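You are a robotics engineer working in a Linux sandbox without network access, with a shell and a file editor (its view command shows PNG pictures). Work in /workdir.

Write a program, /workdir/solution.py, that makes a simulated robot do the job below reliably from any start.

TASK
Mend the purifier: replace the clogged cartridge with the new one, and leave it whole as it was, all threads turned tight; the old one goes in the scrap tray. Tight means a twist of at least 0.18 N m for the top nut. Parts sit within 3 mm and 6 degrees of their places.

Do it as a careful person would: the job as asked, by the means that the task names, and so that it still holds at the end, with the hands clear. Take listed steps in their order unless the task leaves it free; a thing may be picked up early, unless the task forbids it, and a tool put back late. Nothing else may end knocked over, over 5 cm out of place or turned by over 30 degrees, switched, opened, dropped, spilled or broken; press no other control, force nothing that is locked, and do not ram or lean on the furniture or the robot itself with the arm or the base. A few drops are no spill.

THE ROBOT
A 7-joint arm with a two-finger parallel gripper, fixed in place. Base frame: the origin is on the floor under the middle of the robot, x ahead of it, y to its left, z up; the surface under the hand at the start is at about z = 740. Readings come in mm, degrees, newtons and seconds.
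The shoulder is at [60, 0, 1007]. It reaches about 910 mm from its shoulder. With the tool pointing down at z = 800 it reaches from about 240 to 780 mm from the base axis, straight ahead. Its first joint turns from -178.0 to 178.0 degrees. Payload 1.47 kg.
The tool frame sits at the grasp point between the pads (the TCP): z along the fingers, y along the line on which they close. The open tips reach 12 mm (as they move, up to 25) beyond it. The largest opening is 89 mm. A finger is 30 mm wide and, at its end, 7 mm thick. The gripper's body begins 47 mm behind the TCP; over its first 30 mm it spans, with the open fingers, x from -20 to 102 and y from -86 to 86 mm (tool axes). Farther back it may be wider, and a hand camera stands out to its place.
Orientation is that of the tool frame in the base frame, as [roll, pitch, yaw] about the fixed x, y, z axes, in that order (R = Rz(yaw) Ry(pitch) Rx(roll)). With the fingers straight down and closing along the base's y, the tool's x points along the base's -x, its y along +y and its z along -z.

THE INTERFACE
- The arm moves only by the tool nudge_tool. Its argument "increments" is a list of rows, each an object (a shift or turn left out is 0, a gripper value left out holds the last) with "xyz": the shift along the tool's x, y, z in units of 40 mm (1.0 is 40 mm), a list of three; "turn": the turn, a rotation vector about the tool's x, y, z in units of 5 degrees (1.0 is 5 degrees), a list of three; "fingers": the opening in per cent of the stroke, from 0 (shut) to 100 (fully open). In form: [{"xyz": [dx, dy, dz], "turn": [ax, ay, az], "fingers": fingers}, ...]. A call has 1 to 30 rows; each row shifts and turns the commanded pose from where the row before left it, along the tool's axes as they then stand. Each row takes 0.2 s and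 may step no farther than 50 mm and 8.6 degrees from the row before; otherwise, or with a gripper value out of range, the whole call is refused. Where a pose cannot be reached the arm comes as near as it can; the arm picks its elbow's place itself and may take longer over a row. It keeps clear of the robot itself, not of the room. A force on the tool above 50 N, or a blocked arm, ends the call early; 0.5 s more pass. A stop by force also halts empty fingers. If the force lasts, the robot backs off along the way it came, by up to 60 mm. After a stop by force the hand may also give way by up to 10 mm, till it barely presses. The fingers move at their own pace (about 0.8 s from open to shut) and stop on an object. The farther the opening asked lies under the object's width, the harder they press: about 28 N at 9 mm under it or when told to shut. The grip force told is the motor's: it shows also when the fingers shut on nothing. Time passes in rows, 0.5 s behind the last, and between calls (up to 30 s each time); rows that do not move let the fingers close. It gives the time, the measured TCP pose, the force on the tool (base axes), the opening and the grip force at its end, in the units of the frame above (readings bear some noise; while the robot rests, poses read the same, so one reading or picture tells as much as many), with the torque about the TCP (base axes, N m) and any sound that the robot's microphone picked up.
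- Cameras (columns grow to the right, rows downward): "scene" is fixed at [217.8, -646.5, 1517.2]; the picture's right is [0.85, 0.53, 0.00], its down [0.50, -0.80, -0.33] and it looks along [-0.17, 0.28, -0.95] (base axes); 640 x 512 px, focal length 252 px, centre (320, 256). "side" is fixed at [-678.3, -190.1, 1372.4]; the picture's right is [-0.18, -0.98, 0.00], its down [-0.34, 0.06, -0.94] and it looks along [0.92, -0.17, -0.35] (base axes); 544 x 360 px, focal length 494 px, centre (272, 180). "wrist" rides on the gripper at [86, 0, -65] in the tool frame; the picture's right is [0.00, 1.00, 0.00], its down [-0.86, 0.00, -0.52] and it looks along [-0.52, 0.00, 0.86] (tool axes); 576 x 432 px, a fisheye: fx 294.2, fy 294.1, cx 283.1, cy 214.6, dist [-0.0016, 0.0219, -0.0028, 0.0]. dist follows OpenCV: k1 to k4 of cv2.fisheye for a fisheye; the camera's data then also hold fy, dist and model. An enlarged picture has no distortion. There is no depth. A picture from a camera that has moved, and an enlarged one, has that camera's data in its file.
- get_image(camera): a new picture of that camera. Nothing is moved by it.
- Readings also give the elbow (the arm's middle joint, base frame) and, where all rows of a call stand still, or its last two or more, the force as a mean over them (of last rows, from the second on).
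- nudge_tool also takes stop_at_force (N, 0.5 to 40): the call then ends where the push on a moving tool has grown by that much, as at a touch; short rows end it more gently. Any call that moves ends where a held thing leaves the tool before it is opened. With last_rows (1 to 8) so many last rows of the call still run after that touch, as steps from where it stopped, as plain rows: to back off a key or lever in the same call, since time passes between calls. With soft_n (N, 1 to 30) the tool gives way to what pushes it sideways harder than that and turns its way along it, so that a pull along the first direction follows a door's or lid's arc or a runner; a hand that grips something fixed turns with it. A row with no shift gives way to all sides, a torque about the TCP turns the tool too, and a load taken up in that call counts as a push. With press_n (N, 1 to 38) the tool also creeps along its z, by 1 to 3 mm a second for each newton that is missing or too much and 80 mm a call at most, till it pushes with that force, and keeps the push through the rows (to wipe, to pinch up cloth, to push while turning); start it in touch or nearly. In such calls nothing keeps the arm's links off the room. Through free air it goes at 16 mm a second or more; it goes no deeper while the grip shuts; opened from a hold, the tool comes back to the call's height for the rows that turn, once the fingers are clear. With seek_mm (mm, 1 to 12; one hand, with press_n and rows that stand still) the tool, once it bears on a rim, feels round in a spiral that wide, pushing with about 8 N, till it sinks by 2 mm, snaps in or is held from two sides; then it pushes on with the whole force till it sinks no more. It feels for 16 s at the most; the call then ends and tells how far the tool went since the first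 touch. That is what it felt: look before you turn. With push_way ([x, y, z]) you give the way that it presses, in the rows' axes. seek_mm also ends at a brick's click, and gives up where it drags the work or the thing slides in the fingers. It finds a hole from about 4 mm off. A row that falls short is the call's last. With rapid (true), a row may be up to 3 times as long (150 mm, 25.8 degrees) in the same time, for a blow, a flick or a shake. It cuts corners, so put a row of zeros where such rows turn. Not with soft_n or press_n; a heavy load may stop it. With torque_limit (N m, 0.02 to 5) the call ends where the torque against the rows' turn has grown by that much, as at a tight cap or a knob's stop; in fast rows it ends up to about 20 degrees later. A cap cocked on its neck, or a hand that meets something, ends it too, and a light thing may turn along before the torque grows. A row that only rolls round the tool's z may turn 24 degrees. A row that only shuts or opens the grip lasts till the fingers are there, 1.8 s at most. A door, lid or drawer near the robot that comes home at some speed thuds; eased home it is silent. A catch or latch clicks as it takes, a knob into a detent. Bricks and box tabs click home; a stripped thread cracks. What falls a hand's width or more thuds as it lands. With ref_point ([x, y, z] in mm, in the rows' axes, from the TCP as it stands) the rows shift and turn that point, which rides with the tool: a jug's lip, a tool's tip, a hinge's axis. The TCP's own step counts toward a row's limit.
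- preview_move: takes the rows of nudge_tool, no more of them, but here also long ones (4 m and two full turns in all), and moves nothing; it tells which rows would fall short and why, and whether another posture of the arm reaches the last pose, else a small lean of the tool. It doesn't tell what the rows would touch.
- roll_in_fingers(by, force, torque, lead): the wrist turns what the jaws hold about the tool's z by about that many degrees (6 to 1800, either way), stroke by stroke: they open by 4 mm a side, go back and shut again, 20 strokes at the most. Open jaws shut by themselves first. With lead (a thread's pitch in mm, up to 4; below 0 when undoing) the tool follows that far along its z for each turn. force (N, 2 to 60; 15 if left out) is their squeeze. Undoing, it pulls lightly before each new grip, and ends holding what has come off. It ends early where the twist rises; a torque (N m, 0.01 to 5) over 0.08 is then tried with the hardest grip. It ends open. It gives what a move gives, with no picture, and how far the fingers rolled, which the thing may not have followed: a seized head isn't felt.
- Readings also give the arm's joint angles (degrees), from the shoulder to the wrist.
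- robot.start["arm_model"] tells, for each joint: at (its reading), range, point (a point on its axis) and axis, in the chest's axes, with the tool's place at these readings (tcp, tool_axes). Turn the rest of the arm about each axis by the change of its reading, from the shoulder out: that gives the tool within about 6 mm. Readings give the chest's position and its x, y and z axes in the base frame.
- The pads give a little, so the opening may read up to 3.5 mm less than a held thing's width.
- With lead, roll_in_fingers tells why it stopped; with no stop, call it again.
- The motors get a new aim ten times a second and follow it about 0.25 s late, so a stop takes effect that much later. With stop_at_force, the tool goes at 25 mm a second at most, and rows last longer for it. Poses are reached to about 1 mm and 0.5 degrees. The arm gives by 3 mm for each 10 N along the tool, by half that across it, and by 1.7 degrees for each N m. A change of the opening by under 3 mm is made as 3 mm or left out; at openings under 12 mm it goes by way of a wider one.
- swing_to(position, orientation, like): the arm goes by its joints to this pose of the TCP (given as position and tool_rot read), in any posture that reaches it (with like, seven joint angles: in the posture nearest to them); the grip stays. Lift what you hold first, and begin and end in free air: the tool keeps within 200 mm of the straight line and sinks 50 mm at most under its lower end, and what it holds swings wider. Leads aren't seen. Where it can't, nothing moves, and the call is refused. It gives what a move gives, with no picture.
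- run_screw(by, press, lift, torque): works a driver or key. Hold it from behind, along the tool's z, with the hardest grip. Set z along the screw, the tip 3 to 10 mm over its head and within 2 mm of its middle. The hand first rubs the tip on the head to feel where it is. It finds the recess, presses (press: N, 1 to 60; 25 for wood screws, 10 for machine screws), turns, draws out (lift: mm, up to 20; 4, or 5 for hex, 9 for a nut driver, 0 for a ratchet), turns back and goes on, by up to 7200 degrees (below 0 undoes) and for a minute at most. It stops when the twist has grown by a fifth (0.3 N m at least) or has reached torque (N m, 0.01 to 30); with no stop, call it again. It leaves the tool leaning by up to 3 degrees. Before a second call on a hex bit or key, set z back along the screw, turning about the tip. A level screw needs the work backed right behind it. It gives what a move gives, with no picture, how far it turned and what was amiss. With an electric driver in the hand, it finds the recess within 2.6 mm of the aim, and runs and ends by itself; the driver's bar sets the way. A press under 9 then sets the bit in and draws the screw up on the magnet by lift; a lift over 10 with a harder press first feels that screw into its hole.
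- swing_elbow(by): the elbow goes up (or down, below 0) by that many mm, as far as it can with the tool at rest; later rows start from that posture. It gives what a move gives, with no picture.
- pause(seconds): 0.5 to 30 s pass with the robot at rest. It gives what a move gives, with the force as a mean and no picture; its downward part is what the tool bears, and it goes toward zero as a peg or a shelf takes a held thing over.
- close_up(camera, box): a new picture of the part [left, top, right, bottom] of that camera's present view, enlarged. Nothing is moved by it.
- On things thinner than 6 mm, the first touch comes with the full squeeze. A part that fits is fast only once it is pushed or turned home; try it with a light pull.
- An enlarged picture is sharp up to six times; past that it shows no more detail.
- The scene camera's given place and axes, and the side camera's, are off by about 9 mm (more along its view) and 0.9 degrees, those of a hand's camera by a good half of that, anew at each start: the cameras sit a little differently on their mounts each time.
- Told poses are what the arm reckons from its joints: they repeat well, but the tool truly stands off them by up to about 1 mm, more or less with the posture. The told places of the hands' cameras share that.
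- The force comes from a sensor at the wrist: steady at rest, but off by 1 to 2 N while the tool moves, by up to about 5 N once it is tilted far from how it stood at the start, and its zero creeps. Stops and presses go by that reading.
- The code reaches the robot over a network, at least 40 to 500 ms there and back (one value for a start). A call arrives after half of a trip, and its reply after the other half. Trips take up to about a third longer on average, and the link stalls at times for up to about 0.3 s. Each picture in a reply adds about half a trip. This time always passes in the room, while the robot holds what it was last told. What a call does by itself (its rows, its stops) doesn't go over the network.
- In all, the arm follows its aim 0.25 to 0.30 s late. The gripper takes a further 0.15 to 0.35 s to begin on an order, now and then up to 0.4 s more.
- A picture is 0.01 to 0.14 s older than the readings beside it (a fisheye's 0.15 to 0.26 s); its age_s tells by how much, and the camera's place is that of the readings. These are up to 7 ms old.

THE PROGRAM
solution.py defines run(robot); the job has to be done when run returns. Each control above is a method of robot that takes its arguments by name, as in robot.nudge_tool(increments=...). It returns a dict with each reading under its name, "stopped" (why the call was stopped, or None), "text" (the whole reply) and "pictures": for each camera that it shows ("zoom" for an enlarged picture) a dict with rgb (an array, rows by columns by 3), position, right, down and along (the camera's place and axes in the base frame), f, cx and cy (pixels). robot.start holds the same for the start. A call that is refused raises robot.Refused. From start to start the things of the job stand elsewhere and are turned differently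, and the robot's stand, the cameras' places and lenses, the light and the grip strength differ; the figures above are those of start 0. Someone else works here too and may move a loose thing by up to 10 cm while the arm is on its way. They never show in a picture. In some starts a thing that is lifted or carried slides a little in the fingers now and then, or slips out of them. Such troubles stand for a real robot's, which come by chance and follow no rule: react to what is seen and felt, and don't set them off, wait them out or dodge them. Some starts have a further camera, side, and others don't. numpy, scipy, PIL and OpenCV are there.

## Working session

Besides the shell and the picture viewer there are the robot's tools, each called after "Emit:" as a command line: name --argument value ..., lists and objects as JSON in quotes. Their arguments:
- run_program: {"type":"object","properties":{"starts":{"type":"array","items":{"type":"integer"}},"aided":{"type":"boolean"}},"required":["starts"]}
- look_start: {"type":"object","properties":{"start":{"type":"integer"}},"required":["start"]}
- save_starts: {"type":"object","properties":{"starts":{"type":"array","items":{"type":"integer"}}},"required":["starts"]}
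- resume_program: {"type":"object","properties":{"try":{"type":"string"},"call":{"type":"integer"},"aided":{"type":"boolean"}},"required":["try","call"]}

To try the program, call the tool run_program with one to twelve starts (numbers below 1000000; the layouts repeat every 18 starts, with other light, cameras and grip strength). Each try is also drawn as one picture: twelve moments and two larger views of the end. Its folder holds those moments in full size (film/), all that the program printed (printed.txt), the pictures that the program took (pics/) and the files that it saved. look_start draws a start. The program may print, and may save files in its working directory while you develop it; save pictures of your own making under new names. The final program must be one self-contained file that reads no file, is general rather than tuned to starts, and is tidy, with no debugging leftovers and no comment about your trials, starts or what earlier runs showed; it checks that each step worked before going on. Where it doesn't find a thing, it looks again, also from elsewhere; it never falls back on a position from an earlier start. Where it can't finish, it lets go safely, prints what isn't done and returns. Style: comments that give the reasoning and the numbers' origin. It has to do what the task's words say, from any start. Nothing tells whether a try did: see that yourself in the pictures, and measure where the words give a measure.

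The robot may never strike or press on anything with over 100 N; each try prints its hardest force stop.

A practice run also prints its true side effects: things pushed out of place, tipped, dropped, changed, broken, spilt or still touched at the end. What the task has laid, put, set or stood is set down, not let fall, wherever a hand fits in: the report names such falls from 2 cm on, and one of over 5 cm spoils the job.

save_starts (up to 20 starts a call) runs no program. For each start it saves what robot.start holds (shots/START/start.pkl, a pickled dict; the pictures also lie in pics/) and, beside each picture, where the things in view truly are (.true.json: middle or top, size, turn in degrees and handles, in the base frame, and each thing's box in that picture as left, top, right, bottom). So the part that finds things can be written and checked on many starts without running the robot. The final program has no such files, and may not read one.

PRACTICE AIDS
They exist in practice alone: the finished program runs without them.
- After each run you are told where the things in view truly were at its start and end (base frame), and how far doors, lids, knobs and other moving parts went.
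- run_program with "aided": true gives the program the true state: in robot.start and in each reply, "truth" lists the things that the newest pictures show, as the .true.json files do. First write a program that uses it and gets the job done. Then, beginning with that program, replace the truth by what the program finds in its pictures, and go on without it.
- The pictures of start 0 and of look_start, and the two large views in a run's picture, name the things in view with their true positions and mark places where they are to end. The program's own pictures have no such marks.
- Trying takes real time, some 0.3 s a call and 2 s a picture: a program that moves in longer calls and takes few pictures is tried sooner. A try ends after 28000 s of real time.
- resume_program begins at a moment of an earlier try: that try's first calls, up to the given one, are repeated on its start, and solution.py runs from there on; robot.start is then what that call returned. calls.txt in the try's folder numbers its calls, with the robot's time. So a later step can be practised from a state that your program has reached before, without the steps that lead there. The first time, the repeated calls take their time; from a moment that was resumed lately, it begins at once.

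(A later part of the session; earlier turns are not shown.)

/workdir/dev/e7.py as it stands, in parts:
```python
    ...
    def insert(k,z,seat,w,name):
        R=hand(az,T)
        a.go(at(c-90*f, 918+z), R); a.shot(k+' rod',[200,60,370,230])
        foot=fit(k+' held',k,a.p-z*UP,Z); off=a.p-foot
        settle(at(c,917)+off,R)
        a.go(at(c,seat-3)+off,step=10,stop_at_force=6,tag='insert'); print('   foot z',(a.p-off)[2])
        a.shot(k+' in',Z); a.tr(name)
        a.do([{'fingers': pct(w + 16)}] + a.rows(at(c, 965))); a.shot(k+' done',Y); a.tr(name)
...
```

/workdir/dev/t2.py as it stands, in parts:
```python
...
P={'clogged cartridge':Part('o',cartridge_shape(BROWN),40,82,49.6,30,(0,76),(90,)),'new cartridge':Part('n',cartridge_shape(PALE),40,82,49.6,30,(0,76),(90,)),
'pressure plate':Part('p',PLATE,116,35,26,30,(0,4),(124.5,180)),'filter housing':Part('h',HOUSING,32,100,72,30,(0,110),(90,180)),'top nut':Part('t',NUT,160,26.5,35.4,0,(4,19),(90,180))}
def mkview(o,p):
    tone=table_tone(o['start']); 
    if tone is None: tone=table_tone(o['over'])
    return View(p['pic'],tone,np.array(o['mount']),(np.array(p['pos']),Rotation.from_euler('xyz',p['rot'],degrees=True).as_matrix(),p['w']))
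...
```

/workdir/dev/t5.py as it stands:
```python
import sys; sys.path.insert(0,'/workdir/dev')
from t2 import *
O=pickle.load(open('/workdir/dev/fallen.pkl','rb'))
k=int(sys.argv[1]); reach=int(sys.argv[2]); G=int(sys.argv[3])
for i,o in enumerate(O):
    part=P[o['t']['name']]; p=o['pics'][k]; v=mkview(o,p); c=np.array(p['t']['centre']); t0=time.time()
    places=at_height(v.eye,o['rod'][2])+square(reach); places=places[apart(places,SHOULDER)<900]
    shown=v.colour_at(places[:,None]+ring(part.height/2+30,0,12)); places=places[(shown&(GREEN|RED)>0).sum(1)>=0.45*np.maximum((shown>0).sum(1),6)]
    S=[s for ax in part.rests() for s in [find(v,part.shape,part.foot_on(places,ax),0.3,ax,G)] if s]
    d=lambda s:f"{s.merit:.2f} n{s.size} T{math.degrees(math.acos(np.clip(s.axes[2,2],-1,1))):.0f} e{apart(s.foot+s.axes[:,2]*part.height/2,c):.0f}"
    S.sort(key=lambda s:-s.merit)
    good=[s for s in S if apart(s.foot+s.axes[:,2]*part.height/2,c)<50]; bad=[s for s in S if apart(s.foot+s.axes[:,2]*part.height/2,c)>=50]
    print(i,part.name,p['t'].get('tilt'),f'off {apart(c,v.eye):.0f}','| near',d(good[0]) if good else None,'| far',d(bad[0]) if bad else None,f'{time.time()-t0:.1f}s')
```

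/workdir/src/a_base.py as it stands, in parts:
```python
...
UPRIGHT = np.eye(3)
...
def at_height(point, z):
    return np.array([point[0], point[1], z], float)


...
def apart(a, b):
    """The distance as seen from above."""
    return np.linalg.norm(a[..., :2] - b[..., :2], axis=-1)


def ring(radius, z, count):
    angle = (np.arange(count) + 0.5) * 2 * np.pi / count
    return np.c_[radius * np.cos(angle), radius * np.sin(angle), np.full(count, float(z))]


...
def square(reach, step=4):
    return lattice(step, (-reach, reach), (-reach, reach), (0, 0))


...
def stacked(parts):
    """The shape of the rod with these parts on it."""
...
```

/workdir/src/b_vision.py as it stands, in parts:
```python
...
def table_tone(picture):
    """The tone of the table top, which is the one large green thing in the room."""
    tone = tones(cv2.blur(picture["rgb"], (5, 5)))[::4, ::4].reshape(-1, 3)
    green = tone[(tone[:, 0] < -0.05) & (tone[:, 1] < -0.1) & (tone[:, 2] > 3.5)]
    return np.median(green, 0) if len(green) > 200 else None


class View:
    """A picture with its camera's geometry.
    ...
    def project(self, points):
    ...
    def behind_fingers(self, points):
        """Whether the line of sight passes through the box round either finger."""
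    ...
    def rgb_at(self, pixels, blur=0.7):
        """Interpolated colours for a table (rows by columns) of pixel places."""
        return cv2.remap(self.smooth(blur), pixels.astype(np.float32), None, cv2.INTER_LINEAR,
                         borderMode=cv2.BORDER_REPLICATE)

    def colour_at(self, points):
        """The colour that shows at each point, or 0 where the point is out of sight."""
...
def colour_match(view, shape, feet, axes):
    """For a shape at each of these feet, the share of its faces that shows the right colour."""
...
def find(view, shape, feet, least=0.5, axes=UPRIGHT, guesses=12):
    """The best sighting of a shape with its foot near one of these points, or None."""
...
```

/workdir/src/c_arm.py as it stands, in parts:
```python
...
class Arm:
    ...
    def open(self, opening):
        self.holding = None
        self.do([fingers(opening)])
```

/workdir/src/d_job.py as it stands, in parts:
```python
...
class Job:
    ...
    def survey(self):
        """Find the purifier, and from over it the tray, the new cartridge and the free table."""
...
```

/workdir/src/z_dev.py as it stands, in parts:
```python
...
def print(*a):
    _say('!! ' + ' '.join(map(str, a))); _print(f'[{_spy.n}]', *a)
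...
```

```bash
        seen = find(overview, self.new.shape, self.rod + square(500))
        self.new.foot = seen and seen.foot
        return True

    def search(self, near):
        """Pictures from ever farther up and round a point, each with the square that it covers."""
        places = [(near, LOW), (near, HIGH)]
        for turn, reach in ((0, 600), (-30, 520), (30, 520), (0, 350), (-60, 520), (60, 520)):
            places.append((SHOULDER + reach * heading(azimuth_of(self.rod) + turn), HIGH))
        for point, height in places:
            reach = 160 if height == LOW else 420
            yield self.look_down(point, height), at_height(point, self.table), reach

    def check_rod(self, view):
        """See in a close view that the purifier stands where it did; follow it if not."""
        shape = stacked(self.stack)
        seen = find(view, shape, self.rod + square(12), 0.35)
        if seen:
            # The parts have up to 2 mm of play on the rod, and one view errs by 1 mm.
            if apart(seen.foot, self.rod) > 3:
                self.rod = seen.foot
            return
        for view, around, reach in self.search(self.rod):
            seen = find(view, shape, around + square(reach))
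            if seen:
                self.rod = seen.foot
                raise Mishap("the purifier was not seen in its place")
        raise Stuck("the purifier does not look as it should")

    def locate_tray(self, near):
        for view, around, reach in self.search(near):
            self.tray = find_tray(view, around, reach + 100)
            if self.tray is not None:
                return
        raise Stuck("the scrap tray was not found")

    def spot(self, part, view, places):
        """A sighting of a part that may have fallen: on the rod, or any way up on these places."""
        if not find(view, stacked(self.stack), self.rod + square(4)):
            # It has slid down to its seat, or its lowest solid rests on the rod's tip.
            levels = part.seat, ROD_TOP - part.shape.solids[0][1]
            seen = best_of(find(view, part.shape, self.rod + level * UP + square(8), 0.6)
                           for level in levels)
            if seen and apart(seen.foot, self.rod) < 15:
                return seen
        local = ((places - self.rod) @ self.base_axes)[:, :2, None]
        on_base = (np.diff(np.sign(local - BASE_SPANS)) != 0).all((1, 2))
        # Anywhere else, table or tray must show round it: that rules out the floor and the leaflet.
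        shown = view.colour_at(places[:, None] + ring(part.height / 2 + 30, 0, 12))
        on_table = (shown & (GREEN | RED) > 0).sum(1) > 0.4 * np.maximum((shown > 0).sum(1), 6)
        free = (on_base | on_table) & (apart(places, self.rod) > 40)
        return find_any_way_up(view, part, (places + np.outer(on_base, BASE_TOP * UP))[free])

    def locate(self, part):
        """Find a part that is not known to be on the rod, and which way up it is."""
        sightings, examined = [], [self.rod]
        for view, around, reach in self.search(self.rod if part.foot is None else part.middle()):
            places = around + square(reach)
            seen = None if part.fallen else find(view, part.shape, places, 0.7)
            if not seen:
                part.fallen = True
                fresh = apart(places[:, None], np.array(examined)).min(1) > 30
                seen = self.spot(part, view, places[fresh])
            # Which way up a thing is shows only from close over it.
            if seen and part.fallen and (reach > 160 or apart(seen.foot, around) > 100):
                examined.append(seen.foot + seen.axes[:, 2] * part.height / 2)
                view = self.look_down(examined[-1], LOW)
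                seen = self.spot(part, view, at_height(examined[-1], self.table) + square(60))
            sightings.append(seen)
            if seen and seen.merit > 0.7:       # other things look like it by up to 0.6
                break
        seen = best_of(sightings)
        log("located", part.name, seen and (seen.foot, seen.axes[:, 2], round(float(seen.merit), 2)))
        if not seen:
            raise Stuck(f"the {part.name} was not found")
        part.foot, part.axes = seen.foot, seen.axes
        if part.fallen:
            # What has moved this part may have moved its neighbours too.
            for other in self.loose(without=part):
                seen = find(view, other.shape, other.foot + square(100), 0.75)
                if seen:
                    other.foot = seen.foot

    def sight(self, part):
        """Look closely at a part from just over it. Tell whether it is where it was thought."""
        view = self.zoom(part.head(), part.radius + 35)
        # On its side, a part turns many of its edges to its own shadow.
        least = 0.4 if part.axes[2, 2] > 0.9 else 0.25
        seen = find(view, part.shape, part.foot + square(12), least, part.axes)
        # The nut's flutes blur its outline by 2 mm in so close a view.
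        if seen and (part is not self.nut or apart(seen.foot, part.foot) > 3):
            part.foot, part.axes = seen.foot, seen.axes
        if not seen and part in self.stack:
            self.check_rod(view)
        return seen is not None

    # ---- keeping clear

    def posts(self, without=None):
        """What stands on the table, as upright cylinders: rows of x, y, radius and top."""
        def of_purifier(spans, radius, height):
            places = self.rod[:2] + lattice(2 * radius / 1.5, *spans) @ self.base_axes[:2, :2].T
            return [(*place, radius, self.table + height) for place in places]

        inner = [(low + 12, high - 12) for low, high in BASE_SPANS]
        posts = of_purifier(inner, 17, BASE_TOP) + of_purifier(TAP_SPANS, 9, ROD_TOP)
        posts.append((*self.rod[:2], self.housing.radius, self.table + ROD_TOP))
        if self.tray is not None:
            posts.append((*self.tray[:2], math.hypot(*TRAY_SIZE) / 2, self.table + TRAY_RIM))
        posts += [(*part.middle()[:2], part.radius, part.summit()) for part in self.loose(without)]
        return np.array(posts)

    def room(self, tcp, axes, opening, posts):
        """The least distance between the hand in this pose and the posts."""
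        points = (tcp + hand_points(opening) @ axes.T)[:, None]
        return np.maximum(apart(points, posts) - posts[:, 2], points[..., 2] - posts[:, 3]).min()

    def clear_height(self, axes):
        """The TCP's height at which the hand and what it holds pass over the purifier."""
        top = self.nut.seat + self.nut.height if self.nut in self.stack else ROD_TOP
        below = 29 if self.held is None else max(29, self.hang(axes))    # 29: a leaning finger tip
        return self.table + top + 10 + below

    def rise(self, level):
        arm = self.arm
        if arm.tcp[2] < level - 2:
            arm.move((arm.model.nearest(at_height(arm.tcp, level), arm.axes), arm.axes))

    def travel(self, tcp, axes, opening=None):
        """Go up, across and down to a pose; down by feel, in case something has come in the way."""
        arm = self.arm
        level = max(self.clear_height(arm.axes), self.clear_height(axes))
        over = arm.model.nearest(at_height(tcp, max(level, tcp[2])), axes)
        self.rise(level)
        # The shortest turn might lead the last joint against its stop.
        unwind = arm.model.posture(over, axes)[6] - arm.joints[6]
        if abs(unwind) > 120:
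            arm.roll(unwind)
        arm.move((over, axes), opening=opening)
        if tcp[2] < level - 2 and not arm.feel(arm.model.nearest(tcp, axes), 8, gentle=2):
            raise Mishap("something is in the hand's way")

    def straighten(self):
        """Long turning lets the elbow drift sideways: bring it up again, high over the table."""
        if abs(self.arm.joints[2]) > 20:
            pose = self.lookout(azimuth_of(self.rod))
            self.travel(*pose)
            self.arm.swing(*pose)

    def way_in(self, part):
        """The best grip on a part that the arm reaches and that leaves room for the hand."""
        posts = self.posts(without=part)

        def worth(grip):
            room = 15 if self.on_rod(part) else self.room(grip.tcp, grip.axes, grip.width + SPARE, posts)
            repeats = sum(np.linalg.norm(turn_of(grip.axes.T @ axes)) < 25 for axes in part.balked)
            return min(room, 15) - grip.cost - 8 * repeats

        for grip in sorted(grips(part), key=worth, reverse=True):
            if self.arm.model.reaches(grip.tcp, grip.axes):
                return grip
        raise Stuck(f"the {part.name} is out of reach")

    def free_sites(self):
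        """Places for the held part on the bare table, the nearest to the purifier first."""
        part, posts = self.held, self.posts()
        sites = self.rod + square(400, 20)
        # A part that is laid on its side needs room beyond it for the hand leaning back, which
        # reaches less far.
        stands = (self.pose_for(self.rod)[1] @ self.hold.axes)[2, 2] > 0.6
        farthest, margin = (600, 40) if stands else (530, 110)
        reach = apart(sites, SHOULDER)
        sites = sites[(reach > 440) & (reach < farthest)]
        for other in self.loose():
            # Fingers and links span up to 86 mm to a side; 140 also leaves room for the neighbour.
            sites = sites[apart(sites, other.middle()) > 140]
        sites = sites[(apart(sites[:, None], posts) - posts[:, 2]).min(1) > part.radius + margin]
        around = np.vstack([ring(radius, 0, 16) for radius in (20, 45, 70)])
        shown = self.floor_plan.colour_at(sites[:, None] + around)
        sites = sites[((shown == GREEN) | (shown == 0)).mean(1) > 0.97]
        tried = []
        for site in sorted(sites, key=lambda site: apart(site, self.rod)):
            pose = self.pose_for(site)
            if all(apart(site, other) > 60 for other in tried) and self.arm.model.reaches(*pose) \
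                    and self.room(*pose, self.arm.opening + SPARE, posts) > 25:
                tried.append(site)
                yield site

    # ---- holding

    def take(self, part):
        """Get a part into the hand, upright and in its proper grip, and lift it."""
        # An upturned part takes two quarter turns, and one that lies awkwardly one move more.
        for _ in range(6):
            if self.held:
                if self.grip.proper:
                    return
                self.put_aside(part)
            self.straighten()
            if part in self.stack:
                part.foot, part.axes = self.rod + part.seat * UP, UPRIGHT
            else:
                self.locate(part)
            if part is self.old and self.in_tray(part):
                return
            self.pick(part, self.way_in(part))
        raise Mishap(f"the {part.name} does not stay upright")

    def pick(self, part, grip):
        arm, thought = self.arm, part.head()
        top = max(part.summit(), self.table + ROD_TOP) if self.on_rod(part) else part.summit()
        log("grip", part.name, grip.tcp, grip.axes[:, 2], grip.proper, grip.cost)
        part.balked.append(grip.axes)
        self.travel(at_height(grip.tcp, top + HOVER), grip.axes, grip.width + SPARE)
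        if not self.sight(part):
            part.balked.pop()
            raise Mishap(f"the {part.name} is not where it was")
        tcp = grip.tcp + part.head() - thought
        arm.settle(at_height(tcp, top + HOVER - 12), grip.axes)
        # The tips may meet a floor that is a little higher than the table, such as the tray's.
        if not arm.feel(tcp, 5, gentle=4) and arm.tcp[2] > tcp[2] + 4:
            raise Mishap(f"the fingers met something on their way to the {part.name}")
        if part is self.nut and self.on_rod(part):
            self.unscrew()
        if not arm.close(grip.width):
            raise Mishap(f"the fingers did not close on the {part.name}")
        self.held, self.grip, part.balked = part, grip, []
        self.hold = Sighting(*self.centred(part))
        if part in self.stack:
            self.stack.remove(part)
        if not arm.feel(arm.tcp + 6 * UP, 6):
            self.release()
            raise Mishap(f"the {part.name} is stuck")
        if self.on_rod(part):
            self.draw_off()

    def centred(self, part):
        """A part's pose in tool axes once the fingers have lined it up between them."""
        head = (part.head() - self.arm.tcp) @ self.arm.axes * [1, 0, 1]
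        axis = unit(part.axes[:, 2] @ self.arm.axes * [1, 0, 1])
        return head - part.height * axis, np.c_[np.cross([0, 1, 0], axis), [0, 1, 0], axis]

    def draw_off(self):
        """Lift the held part straight off the rod. It may slide down in the fingers meanwhile."""
        arm = self.arm
        for _ in range(3):
            missing = self.table + ROD_TOP + 8 - self.underside()
            if missing < 3:
                return
            arm.move((arm.tcp + missing * UP, arm.axes))
            self.check_hold()

    def hang(self, axes):
        """How far the held part reaches below the TCP with the hand turned this way."""
        return self.held.overhang(axes @ self.hold.axes) - (axes @ self.hold.foot)[2]

    def underside(self):
        return self.arm.tcp[2] - self.hang(self.arm.axes)

    def check_hold(self):
        """See how the part lies in the fingers. Between the pads it can shift and tip."""
        arm, part = self.arm, self.held
        foot, axes = arm.tcp + arm.axes @ self.hold.foot, arm.axes @ self.hold.axes
        view = self.zoom(foot + axes @ (part.height * UP), part.radius + 25)
        tries = []
        for tip in range(-30, 31, 6):
            tipped = turned(tip * arm.axes[:, 1]) @ axes
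            start = foot + (axes - tipped) @ (part.height * UP)
            shifts = lattice(1.5, (-21, 21), (0, 0), (-9, 24)) @ arm.axes.T
            score, start = slide(view, part.shape, start, tipped, shifts)
            tries.append((score, start, tipped))
        same = fit(view, part.shape, foot, axes, (2, 0.5, 2, 0, 0, 0), arm.axes)
        moved = best_of(fit(view, part.shape, start, tipped, (3, 0.5, 3, 0, 5, 0), arm.axes)
                        for _, start, tipped in sorted(tries, key=lambda entry: -entry[0])[:3])
        log("hold", part.name, same, moved, foot, axes, arm)
        # One view errs by up to 3 mm along its line of sight, so smaller shifts are not believed.
        if moved.merit > max(same.merit + 0.15, 0.5) and np.linalg.norm(moved.foot - foot) > 4:
            self.hold = Sighting((moved.foot - arm.tcp) @ arm.axes, arm.axes.T @ moved.axes)

    def pose_for(self, place):
        """The hand's pose that holds the part on a place: upright, or as near to it as it rests."""
        part, axis = self.held, self.hold.axes[:, 2]
        lean = (math.degrees(math.atan2(axis[0], -axis[2])) + 90) % 360 - 90
        # Let go at a tilt, it rights itself as long as its head is over its foot's circle.
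        while lean > STEEPEST + math.degrees(math.atan2(part.radius, part.height)):
            lean -= 90
        axes = hand_axes(azimuth_of(place), min(lean, STEEPEST))
        return part.foot_on(place, axes @ self.hold.axes) - axes @ self.hold.foot, axes

    def carry(self, place):
        self.travel(*self.pose_for(place))

    def lower(self, level):
        """Lower the held part till it bears on something, and tell how far over a level that is."""
        if self.arm.feel(self.arm.tcp + (level - 7 - self.underside()) * UP, 4, gentle=14):
            raise Mishap(f"there is nothing under the {self.held.name}")
        log("gap", self.held.name, self.underside() - level)
        return self.underside() - level

    def release(self):
        """Open the fingers and draw them up off the part."""
        arm, part = self.arm, self.held
        part.foot, part.axes = arm.tcp + arm.axes @ self.hold.foot, arm.axes @ self.hold.axes
        self.held = None
        arm.open(arm.opening + SPARE)
        self.rise(part.summit() + HOVER)

    def set_down(self, place):
        """Put the held part on a flat place."""
        part = self.held
        self.carry(place + 35 * UP)
        # At the steepest lean the finger tips meet the table up to 10 mm before a flat part.
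        if self.lower(place[2]) > 12:
            self.check_hold()
            if self.underside() > place[2] + 12:
                raise Mishap(f"the {part.name} did not come down on its place")
        self.release()
        part.fallen = part.axes[2, 2] < 0.98
        if not part.fallen:
            part.foot, part.axes = at_height(part.foot, place[2]), UPRIGHT
            if not self.sight(part):
                raise Mishap(f"the {part.name} does not stand where it was put")

    # ---- the steps

    def put_aside(self, part):
        for _, site in zip(range(5), self.free_sites()):
            self.carry(short_of(site, STAND_OFF) + (ROD_TOP + 10) * UP)
            around = np.vstack([ring(radius, 0, 24) for radius in (10, 25, 40)])
            shown = self.wide().colour_at(site + around)
            if ((shown == GREEN) | (shown == 0)).mean() > 0.9:
                return self.set_down(site)
        raise Stuck(f"there is no free place for the {part.name}")

    def scrap(self, part):
        near = self.rod if self.tray is None else self.tray
        # The whole tray shows past the cartridge from twice the usual stand-off.
        self.carry(at_height(short_of(near, 2 * STAND_OFF), self.table + ROD_TOP + 10))
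        self.tray = find_tray(self.wide(), at_height(near, self.table), 260)
        if self.tray is None:
            self.locate_tray(short_of(near, STAND_OFF))
        self.set_down(self.tray)

    def thread_on(self, part):
        """Lower the held part over the rod on to its seat, and screw it home if it is the nut."""
        arm, tip = self.arm, self.table + ROD_TOP
        self.carry(at_height(short_of(self.rod, STAND_OFF), tip + 10))
        self.check_rod(self.zoom(at_height(self.rod, tip - 40), 75))
        self.check_hold()
        self.carry(at_height(self.rod, tip + 10))
        arm.settle(*self.pose_for(at_height(self.rod, tip + 8)))
        # On the rod's tip even the nut stays 4 mm too high.
        level = self.table + (THREAD_TOP if part is self.nut else part.seat)
        if self.lower(level) > 2:
            arm.seek()
            if self.lower(level) > 2.5:
                self.check_hold()
        if self.underside() > level + 2.5:
            self.draw_off()
            self.put_aside(part)
            raise Mishap(f"the {part.name} did not go down over the rod")
        if part is self.nut:
            self.screw()
        else:
            self.release()
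        part.foot, part.axes = self.rod + part.seat * UP, UPRIGHT
        if not self.sight(part):
            raise Mishap(f"the {part.name} does not sit in its place")
        self.stack.append(part)

    def unscrew(self):
        """Undo the nut between the fingers, till it comes off its thread."""
        for _ in range(6):      # a call turns it by about 1000 degrees, and it needs 2200
            self.arm.twist(by=-1800, lead=-PITCH)
            log("roll", self.arm.reply["fingers rolled"], self.arm.reply["strokes"])
            if "come off" in self.arm.stopped:
                self.nut.foot = self.arm.tcp - self.nut.grip * UP
                return
        raise Mishap("the nut does not come off")

    def screw(self):
        """Run the held nut down its thread and tighten it."""
        arm, nut = self.arm, self.nut
        self.held, nut.foot, nut.axes = None, self.rod + THREAD_TOP * UP, UPRIGHT
        if arm.axes[2, 2] > -0.999:
            # The nut has tipped in the fingers, and the hand must turn about the rod's own axis.
            arm.open(nut.width + SPARE)
            arm.settle(nut.foot + nut.grip * UP, hand_axes(azimuth_of(self.rod)))
        angle = 0
        for _ in range(5):
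            angle += arm.twist(by=1800, lead=PITCH, torque=TIGHT)
            log("roll", self.arm.reply["fingers rolled"], self.arm.reply["strokes"])
            if "rose to the torque" in arm.stopped:
                break
        else:
            raise Mishap("the nut does not take its thread")
        if angle / 360 * PITCH < THREAD_TOP - nut.seat - 2:
            raise Mishap("the nut is tight before it is down")
        # A fresh grip at the full depth must not get it any farther.
        arm.settle(self.rod + (nut.seat + nut.grip) * UP, arm.axes)
        for _ in range(3):
            if arm.twist(by=180, lead=PITCH, torque=TIGHT) < 30 and "rose to the torque" in arm.stopped:
                break
        else:
            raise Mishap("the nut does not get tight")
        arm.open(nut.width + 2 * SPARE)
        self.travel(self.rod + (nut.seat + nut.height + HOVER) * UP, hand_axes(azimuth_of(self.rod), 30))

    def shift(self, part, deliver):
        """Take a part and deliver it, starting afresh after a mishap."""
        for _ in range(ATTEMPTS):
            try:
                self.take(part)
                if self.held:
                    deliver(part)
                return
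            except Mishap as mishap:
                print(f"{part.name}: {mishap}")
                if self.held and not self.arm.holding:
                    self.held, part.foot, part.axes = None, at_height(self.arm.tcp, self.table), UPRIGHT
                if not self.held:
                    part.fallen = True
                    self.arm.open(self.arm.opening + SPARE)
        raise Stuck(f"the {part.name} could not be moved")

    def inspect(self):
        """See from above, with the hand clear, that the tray and the purifier are as they should be."""
        self.locate_tray(self.tray)
        self.locate(self.old)
        if not self.in_tray(self.old):
            self.shift(self.old, self.scrap)
        self.check_rod(self.look_down(self.rod, LOW))

    def steps(self):
        """The job, as descriptions and actions."""
        yield "find the purifier", self.survey
        for part in (self.nut, self.housing, self.plate):
            yield f"take off the {part.name}", partial(self.shift, part, self.put_aside)
        yield "put the clogged cartridge in the scrap tray", partial(self.shift, self.old, self.scrap)
        for part in (self.new, self.plate, self.housing, self.nut):
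            yield f"fit the {part.name}", partial(self.shift, part, self.thread_on)
        yield "check the result", self.inspect

    def give_up(self):
        """Set down what is held, on a free place or else where the hand is, and get clear."""
        def lower_here(_):
            self.lower(self.table)
            self.release()

        for let_go in (self.put_aside, lower_here):
            with suppress(Stuck, Mishap, self.robot.Refused):
                if self.arm.holding:
                    let_go(self.held)
        with suppress(Mishap, self.robot.Refused):
            self.rise(self.table + LOW)


def run(robot):
    job = Job(robot)
    steps = list(job.steps())
    for index, (_, action) in enumerate(steps):
        try:
            action()
        except (Stuck, Mishap, robot.Refused) as reason:
            job.give_up()
            print(f"Stopped: {reason}. Not done: {', '.join(name for name, _ in steps[index:])}.")
            return
    print("The purifier is mended.")
EOF
python3 - <<'EOF'
def sub(s,old,new):
    assert s.count(old)>=1,old
    return s.replace(old,new)
a=open('/workdir/src/a_base.py').read()
a=sub(a,"from collections import namedtuple\n","from collections import namedtuple\nfrom contextlib import suppress\nfrom functools import partial\n")
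a=sub(a,"TABLE_Z = 740.0 ","CAMERA = np.array([86.0, 0.0, -65.0])   # in tool axes, as given\nFULLY_OPEN = 88.7\nTABLE_Z = 740.0 ")
a=sub(a,"which way up it is\n\n    def middle","which way up it is\n        self.balked = []        # the hand's axes in the grips that failed since it was last held\n\n    def middle")
open('/workdir/src/a_base.py','w').write(a)
c=open('/workdir/src/c_arm.py').read()
c=sub(c,'''    """A row that sets the opening, given in mm of the stroke of 88.7."""
    return {"fingers": float(np.clip(opening / 0.887, 0, 100))}''','''    """A row that sets the opening, given in mm."""
    return {"fingers": float(np.clip(100 * opening / FULLY_OPEN, 0, 100))}''')
open('/workdir/src/c_arm.py','w').write(c)
z=open('/workdir/src/z_dev.py').read()
z=sub(z,"""find = _traced(find, lambda r: 'None' if r is None else f'{r.foot} {r.merit:.2f}')""","""_find = find
def find(*a, **k):
    r = _find(*a, **k)
    if k.get('guesses') != 4: _say('  find ' + ('None' if r is None else f'{r.foot} {r.merit:.2f}'))
    return r
find_any_way_up = _traced(find_any_way_up, lambda r: 'None' if r is None else f'{r.foot} axis {np.round(r.axes[:, 2], 2).tolist()} {r.merit:.2f} n{r.size}')""")
open('/workdir/src/z_dev.py','w').write(z)
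EOF
./mk.sh dev; (python3 dev/reg.py find > /tmp/r1.txt 2>&1 &) ; python3 dev/reg.py cal,hold | tail -7;  python3 dev/t5.py 1 160 4 | cut -c1-100 | grep -E " (h|t|n 0|o 0) |far 0"; cat /tmp/r1.txt | cut -c1-200
```

```text
1408 solution.py
016_start8 [-0.04, 0.01, -0.21] 0.79 0.80 [0.04, -0.35, 0.22, -0.12, -0.01, 0.05]
016_start9 [0.02, 0.04, -0.13] 0.75 0.77 [-0.04, -0.03, 0.08, -0.02, -0.0, 0.01]
('hold', 'housing') 22 min [0.8  0.81] mean [0.91 0.91 0.86 0.92 0.  ] max [1.4  1.59 0.  ]
('hold', 'new') 11 min [0.71 0.79] mean [0.8  0.87 0.97 1.25 0.  ] max [1.27 2.19 0.  ]
('hold', 'nut') 10 min [0.86 0.89] mean [0.89 0.94 2.64 0.89 0.  ] max [3.75 2.21 0.  ]
('hold', 'old') 13 min [0.82 0.83] mean [0.87 0.91 1.09 1.3  0.  ] max [5.41 5.86 0.  ]
('hold', 'plate') 23 min [0.88 0.87] mean [0.93 0.93 0.91 1.07 0.  ] max [1.43 1.64 0.  ]
1 n 0 off 5 | near 0.81 n78 T0 e1 | far None 2.6s
2 t 0 off 4 | near 1.00 n38 T0 e1 | far 0.61 n104 T90 e70 3.1s
6 t 0 off 3 | near 1.00 n38 T0 e1 | far 0.53 n75 T90 e199 3.0s
7 o 0 off 3 | near 0.96 n78 T0 e1 | far None 3.0s
10 o 0 off 6 | near 1.00 n78 T0 e1 | far None 2.7s
11 h 90 off 5 | near 0.78 n144 T90 e1 | far 0.47 n157 T90 e87 3.9s
14 h 180 off 7 | near 0.96 n85 T180 e1 | far 0.48 n158 T90 e167 4.0s
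16 h 90 off 3 | near 0.77 n145 T90 e2 | far 0.31 n155 T90 e87 4.2s
17 n 90 off 3 | near 1.00 n84 T90 e1 | far 0.66 n58 T90 e166 3.3s
19 t 0 off 4 | near 1.00 n38 T0 e1 | far 0.50 n104 T90 e218 2.9s
21 h 180 off 2 | near 0.95 n85 T180 e1 | far 0.34 n135 T90 e190 3.9s
24 o 0 off 3 | near 0.99 n78 T0 e1 | far None 2.8s
25 h 90 off 118 | near 0.68 n157 T90 e1 | far 0.51 n146 T90 e88 3.6s
26 n 0 off 4 | near 0.88 n78 T0 e2 | far None 2.3s
28 t 0 off 2 | near 1.00 n38 T0 e1 | far 0.55 n80 T90 e193 3.0s
30 o 90 off 3 | near 0.96 n86 T90 e1 | far 0.35 n86 T90 e174 3.3s
016_start11 5 ('confirm', 'stack4', 'zoom') old None new (array([ 428.8, -570.3,  740. ]), np.float64(0.4969957172870636)) [430.0, -571.0, 910.0]
016_start12 14 ('sight', 'nut', 'zoom') old (array([ 428.9, -499.9,  899.8]), np.float64(0.5963340997695923)) new (array([ 429.8, -502. ,  899.8]), np.float64(0.821304202079773)) [430.0, -501.0, 910.0
016_start4 5 ('confirm', 'stack4', 'zoom') old None new (array([656.6,  97.5, 740. ]), np.float64(0.4524973308046659)) [658.0, 100.0, 910.0]
016_start6 3 ('survey', 'stack4', 'wide') old (array([ 394.1, -537.1,  740. ]), np.float64(0.48690491914749146)) new None [395.0, -536.0, 910.0]
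016_start6 5 ('confirm', 'stack4', 'zoom') old None new (array([ 393.7, -540. ,  736. ]), np.float64(0.45760098099708557)) [395.0, -536.0, 910.0]
('confirm', 'new', 'wide') 11 min [0.74 0.91] mean [0.81 0.96 1.61 1.59 0.07] max [3.59 3.63 0.15]
('confirm', 'stack4', 'zoom') 36 min [0.4  0.51] mean [0.65 0.72 2.87 2.88 0.14] max [7.35 7.49 0.72]
('finder', 'housing', 'wide') 13 min [0.79 0.83] mean [0.94 0.95 0.98 0.98 0.02] max [1.84 1.88 0.04]
('finder', 'new', 'wide') 13 min [0.55 0.6 ] mean [0.65 0.92 1.13 1.09 0.08] max [3.53 3.05 0.48]
('finder', 'nut', 'wide') 11 min [0.83 0.92] mean [0.98 0.99 1.17 1.16 0.04] max [1.62 1.62 0.07]
('finder', 'plate', 'wide') 15 min [0.55 0.7 ] mean [0.8  0.86 0.96 0.96 0.03] max [1.59 1.56 0.06]
('finder', 'stack0', 'zoom') 11 min [0.65 0.65] mean [0.75 0.79 0.   0.09 0.09] max [0.   0.25 0.25]
('finder', 'stack1', 'zoom') 11 min [0.73 0.71] mean [0.79 0.8  1.22 1.17 0.17] max [2.15 2.1  0.41]
('finder', 'stack2', 'zoom') 10 min [0.54 0.53] mean [0.64 0.64 1.09 1.07 0.19] max [1.41 1.53 1.01]
('finder', 'stack3', 'zoom') 10 min [0.71 0.78] mean [0.76 0.84 1.36 1.36 0.02] max [2.47 2.5  0.05]
('sight', 'housing', 'zoom') 46 min [0.74 0.77] mean [0.87 0.89 1.05 1.06 0.02] max [2.04 2.05 0.03]
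('sight', 'new', 'zoom') 23 min [0.75 0.74] mean [0.86 0.82 1.13 1.13 0.05] max [2.02 1.98 0.09]
('sight', 'nut', 'zoom') 45 min [0.43 0.79] mean [0.56 0.89 1.15 1.17 0.58] max [2.36 2.6  2.26]
('sight', 'old', 'zoom') 23 min [0.79 0.75] mean [0.86 0.82 1.12 1.11 0.05] max [2.01 2.01 0.08]
('sight', 'plate', 'zoom') 49 min [0.58 0.64] mean [0.78 0.79 1.06 1.06 0.03] max [1.96 1.97 0.16]
('survey', 'stack4', 'wide') 11 min [0.43 0.49] mean [0.61 0.64 4.36 4.36 0.16] max [10.12  9.98  0.63]
```

```bash
cd /workdir && cat > dev/t6.py <<'EOF'
import sys,glob; sys.path.insert(0,'/workdir/dev')
from t2 import *
K=dict(old='clogged cartridge',new='new cartridge',plate='pressure plate',housing='filter housing',nut='top nut')
whole=stacked([P[K[k]] for k in ('old','plate','housing','nut')])
import os
if not os.path.exists('/workdir/dev/survey.pkl'):
    L=[]
    for d in sorted(glob.glob('/workdir/runs/01[2-7]_*')):
        s,c=pickle.load(open(d+'/calls.pkl','rb')); r=s
        for name,kw,rep,who in c[:6]:
            if name not in('get_image','close_up'): r=rep; continue
            t=[t for t in rep.get('truth',[]) if t['name']=='top nut']
            if name=='get_image' and t: L.append((d[14:],s['pictures']['wrist'],rep['pictures']['wrist'],r['position'],r['tool_rot'],r['width'],t[0]['centre'])); break
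    pickle.dump(L,open('/workdir/dev/survey.pkl','wb'))
L=pickle.load(open('/workdir/dev/survey.pkl','rb'))
_fit=fit; tr=[]
def fit(*a,**k):
    r=_fit(*a,**k); tr.append(r); return r
import t2; t2.fit=fit
for name,st,pic,pos,rot,w,c in L:
    tone=table_tone(st); tone=table_tone(pic) if tone is None else tone
    v=View(pic,tone,hand=(np.array(pos),Rotation.from_euler('xyz',rot,degrees=True).as_matrix(),w)); tr.clear(); t0=time.time()
    s=find(v,whole,at_height(v.eye,740)+square(420),0.0,guesses=40); c=np.array(c)
    m=[x.merit*colour_match(v,whole,x.foot[None],x.axes)[0] for x in tr]; e=[apart(x.foot,c) for x in tr]
    good=[(i,round(float(m[i]),2)) for i in range(len(tr)) if e[i]<14]; bad=max([m[i] for i in range(len(tr)) if e[i]>25],default=0)
    print(name,f'off {apart(c,v.eye):.0f}',good[:2],f'bad {bad:.2f} of {len(tr)} {time.time()-t0:.1f}s')
EOF
python3 dev/t6.py
```

```text
Traceback (most recent call last):
  File "/workdir/dev/t6.py", line 13, in <module>
    if name=='get_image' and t: L.append((d[14:],s['pictures']['wrist'],rep['pictures']['wrist'],r['position'],r['tool_rot'],r['width'],t[0]['centre'])); break
                                                 ~~~~~~~~~~~~~^^^^^^^^^
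KeyError: 'wrist'
```

```bash
cd /workdir && sed -i "s/01\[2-7\]_\*/01[2367]_*/; s/if name=='get_image' and t:/if name=='get_image' and t and 'wrist' in s['pictures']:/" dev/t6.py && python3 dev/t6.py
```

```text
012_start15 off 152 [(7, 0.65)] bad 0.28 of 40 1.2s
012_start2 off 77 [(7, 0.71), (32, 0.71)] bad 0.28 of 40 1.2s
012_start4 off 85 [(3, 0.71), (32, 0.71)] bad 0.26 of 40 1.2s
012_start9 off 111 [(10, 0.73)] bad 0.22 of 40 1.1s
013_start10 off 85 [(7, 0.5)] bad 0.26 of 40 1.0s
013_start11 off 158 [(8, 0.59)] bad 0.26 of 40 1.1s
013_start13 off 150 [(11, 0.64)] bad 0.24 of 40 1.1s
013_start15 off 152 [(5, 0.63)] bad 0.27 of 40 1.1s
013_start2 off 77 [(5, 0.73), (22, 0.16)] bad 0.24 of 40 1.2s
013_start3 off 120 [(1, 0.63)] bad 0.21 of 40 1.2s
013_start4 off 86 [(3, 0.66)] bad 0.27 of 40 1.2s
013_start5 off 76 [(7, 0.58), (27, 0.58)] bad 0.20 of 40 1.2s
013_start6 off 112 [(36, 0.55)] bad 0.21 of 40 1.2s
013_start7 off 136 [(0, 0.55)] bad 0.20 of 40 1.1s
013_start8 off 102 [] bad 0.16 of 40 1.1s
013_start9 off 111 [(10, 0.73), (30, 0.23)] bad 0.22 of 40 1.2s
016_start10 off 85 [(5, 0.51), (13, 0.51)] bad 0.24 of 40 1.1s
016_start11 off 157 [(8, 0.58)] bad 0.26 of 40 1.1s
016_start12 off 101 [(5, 0.75)] bad 0.27 of 40 1.2s
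016_start13 off 150 [(10, 0.64)] bad 0.23 of 40 1.2s
016_start14 off 110 [(9, 0.73), (35, 0.73)] bad 0.22 of 40 1.2s
016_start15 off 152 [(5, 0.63)] bad 0.27 of 40 1.2s
016_start16 off 114 [(4, 0.49)] bad 0.16 of 40 1.2s
016_start4 off 85 [(3, 0.71), (32, 0.71)] bad 0.26 of 40 1.2s
016_start5 off 76 [(6, 0.55), (25, 0.55)] bad 0.22 of 40 1.2s
016_start6 off 112 [(35, 0.55), (36, 0.23)] bad 0.27 of 40 1.2s
016_start8 off 102 [] bad 0.16 of 40 1.1s
016_start9 off 111 [(10, 0.72)] bad 0.23 of 40 1.2s
017_start0 off 97 [(5, 0.82), (6, 0.24)] bad 0.21 of 40 1.3s
017_start1 off 170 [(9, 0.66)] bad 0.26 of 40 1.2s
017_start10 off 85 [(7, 0.51)] bad 0.21 of 40 1.2s
017_start12 off 102 [(6, 0.76)] bad 0.24 of 40 1.3s
017_start16 off 114 [(5, 0.48)] bad 0.20 of 40 1.2s
017_start17 off 142 [(6, 0.64)] bad 0.24 of 40 1.2s
017_start2 off 77 [(7, 0.71), (32, 0.71)] bad 0.28 of 40 1.2s
017_start3 off 120 [(1, 0.68)] bad 0.23 of 40 1.3s
017_start4 off 86 [(1, 0.68), (11, 0.68)] bad 0.24 of 40 1.2s
017_start5 off 76 [(7, 0.58), (27, 0.58)] bad 0.20 of 40 1.2s
017_start7 off 136 [(0, 0.55)] bad 0.20 of 40 1.2s
017_start9 off 110 [(9, 0.71), (30, 0.21)] bad 0.23 of 40 1.3s
```

```bash
cd /workdir && sed -i 's/guesses=40)/guesses=400)/' dev/t6.py && (python3 dev/t6.py > /tmp/r1.txt &) ; cd /workdir; sed -i 's/^for i,o in enumerate(O):/for i,o in enumerate(O):\n    if len(sys.argv)>4 and sys.argv[4] not in o["t"]["name"]: continue/' dev/t5.py; python3 dev/t5.py 0 420 4 nut; sleep 100; grep -E "start(6|8|0|16) " /tmp/r1.txt; awk '{print $(NF-1)}' /tmp/r1.txt | sort -n | tail -1
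```

```text
2 t 0 off 393 | near None | far 0.52 n69 T90 e228 4.9s
6 t 0 off 92 | near 0.69 n104 T90 e12 | far 0.73 n79 T90 e210 4.8s
19 t 0 off 79 | near 0.77 n61 T0 e7 | far 0.57 n80 T90 e242 4.7s
28 t 0 off 80 | near 0.86 n62 T0 e2 | far 0.65 n104 T90 e211 4.6s
```

```bash
sleep 60; grep -E "start(6|8|0|16) " /tmp/r1.txt; awk '{print $(NF-1)}' /tmp/r1.txt | sort -n | tail -1; wc -l /tmp/r1.txt
```

```text
0 /tmp/r1.txt
```

```bash
sleep 100; pgrep -af t6.py; grep -E "start(6|8|0|16) " /tmp/r1.txt; awk '{print $(NF-1)}' /tmp/r1.txt | sort -n | tail -1; wc -l /tmp/r1.txt
```

```text
013_start6 off 112 [(36, 0.55), (94, 0.55)] bad 0.27 of 346 9.7s
013_start8 off 102 [(47, 0.73), (179, 0.73)] bad 0.34 of 299 8.9s
016_start16 off 114 [(4, 0.49), (107, 0.48)] bad 0.35 of 390 11.1s
016_start6 off 112 [(35, 0.55), (36, 0.23)] bad 0.27 of 348 10.2s
016_start8 off 102 [(47, 0.73), (179, 0.73)] bad 0.34 of 299 8.9s
017_start0 off 97 [(5, 0.82), (6, 0.24)] bad 0.27 of 120 3.7s
017_start16 off 114 [(5, 0.48), (59, 0.48)] bad 0.37 of 386 11.3s
390
40 /tmp/r1.txt
```

```bash
cd /workdir && cat > dev/t7.py <<'EOF'
import sys,glob; sys.path.insert(0,'/workdir/dev')
from t2 import *
K=dict(old='clogged cartridge',new='new cartridge',plate='pressure plate',housing='filter housing',nut='top nut')
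whole=stacked([P[K[k]] for k in ('old','plate','housing','nut')])
def ranks(v,shape,feet,axes,c):
    radius,z,colour=shape.faces[0]
    feet=feet[(v.colour_at(feet[:,None]+ring(radius,z,3)@axes.T)&colour).any(1)]
    match=colour_match(v,shape,feet,axes); feet,match=feet[match>0.6],match[match>0.6]
    if not len(feet): return None
    radius,z=max(shape.rims)
    beyond=(v.colour_at(feet[:,None]+ring(radius+6,z,12)@axes.T)&shape.faces[-1][2]==0).mean(1)
    cs=[]
    for radius,z in {(r,z) for r,_,z in shape.solids if r>5}:
        a,b=(v.rgb_at(v.project(feet[:,None]+ring(radius+d,z,12)@axes.T)) for d in (-4,4))
        cs.append(np.minimum(np.linalg.norm(a-b,axis=-1)/40,1).mean(1))
    cs=np.mean(cs,0); out=[]
    for m in (match+0.5*beyond,match+cs,match+0.5*beyond+cs):
        f=feet
        for k in range(99):
            if not len(f): k=99; break
            g=f[m.argmax()]
            if apart(g,c)<14: break
            o=apart(f,g)>12; f,m=f[o],m[o]
        out.append(k)
    return out
L=pickle.load(open('/workdir/dev/survey.pkl','rb')); T=[]
for name,st,pic,pos,rot,w,c in L:
    tone=table_tone(st); tone=table_tone(pic) if tone is None else tone
    v=View(pic,tone,hand=(np.array(pos),Rotation.from_euler('xyz',rot,degrees=True).as_matrix(),w))
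    T.append(ranks(v,whole,at_height(v.eye,740)+square(420),UPRIGHT,np.array(c)))
print(np.array(T).T)
O=pickle.load(open('/workdir/dev/fallen.pkl','rb')); T=[]
for o in O:
    p=o['pics'][0]; v=mkview(o,p)
    for t in p['truth']:
        if t['name'] in P and not t.get('tilt') and abs(t['centre'][2]-740-t['size'][2]/2)<6 and apart(np.array(t['centre']),v.eye)<400 and not v.behind_fingers(np.array(t['centre'],float)[None])[0]:
            r=ranks(v,P[t['name']].shape,at_height(v.eye,740)+square(420),UPRIGHT,np.array(t['centre']))
            if r: T.append((t['name'],r))
for n in P: print(n); print(np.array([r for m,r in T if m==n]).T)
EOF
python3 dev/t7.py
```

```text
[[ 7  7  3 10  7  8 11  5  5  1  3  7 36  0 47 10  5  8  5 10  9  5  4  3  6 35 47 10  5  9  7  6  5  6  7  1  1  7  0  9]
 [ 0  0  1  0  1  0  0  0  0  0  1  0  0  0  0  0  1  0  0  0  0  0  0  1  0  0  0  0  0  0  1  0  0  0  0  0  1  0  0  0]
 [ 0  0  0  0  0  0  0  0  0  0  0  0  0  0  0  0  0  0  0  0  0  0  0  0  0  0  0  0  0  0  0  0  0  0  0  0  0  0  0  0]]
clogged cartridge
[[0 0 0 0]
 [0 0 0 0]
 [0 0 0 0]]
new cartridge
[[0 0 0 0 0 0 0 0 0 0 0]
 [0 0 0 0 1 0 0 1 0 0 0]
 [0 0 0 0 0 0 0 0 0 0 0]]
pressure plate
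[[0 0 0 0 0 0 0 0 0 0]
 [0 0 0 0 0 0 0 0 0 0]
 [0 0 0 0 0 0 0 0 0 0]]
filter housing
[[ 4  0  0  0  0]
 [46  0  0  0  0]
 [ 0  0  0  0  0]]
top nut
[[ 1  0  0  0  0  0  0  0  0  0  0  0  0  0  0  0  0  0]
 [ 3  2 15 39  6  4  7 13 29  8  5 22 11  0 17 26 11  0]
 [ 1  1  3  1  1  0  1  1  2  1  0  3  2  0  1  3  0  0]]
```

```bash
cd /workdir && sed -i 's/for m in (match+0.5\*beyond,match+cs,match+0.5\*beyond+cs)/for m in (match+0.5*beyond+0.5*cs,match+beyond+cs)/' dev/t7.py && python3 dev/t7.py
```

```text
[[0 0 0 0 0 0 0 0 1 0 0 0 0 0 0 0 0 0 0 0 0 0 0 0 1 0 0 0 1 0 0 0 0 0 0 0 0 0 0 0]
 [0 2 0 0 0 0 0 0 3 0 0 2 0 0 5 0 0 0 0 0 0 0 0 0 2 0 5 0 3 0 0 0 0 0 2 0 0 2 0 0]]
clogged cartridge
[[0 0 0 0]
 [0 0 0 0]]
new cartridge
[[0 0 0 0 0 0 0 0 0 0 0]
 [0 0 0 0 0 0 0 0 0 0 0]]
pressure plate
[[0 0 0 0 0 0 0 0 0 0]
 [0 0 0 0 0 0 0 0 0 0]]
filter housing
[[0 0 0 0 0]
 [0 0 0 0 0]]
top nut
[[1 0 0 1 0 0 1 1 1 0 0 2 1 0 0 1 0 0]
 [1 0 1 1 1 0 1 1 1 1 0 2 1 0 1 1 0 0]]
```

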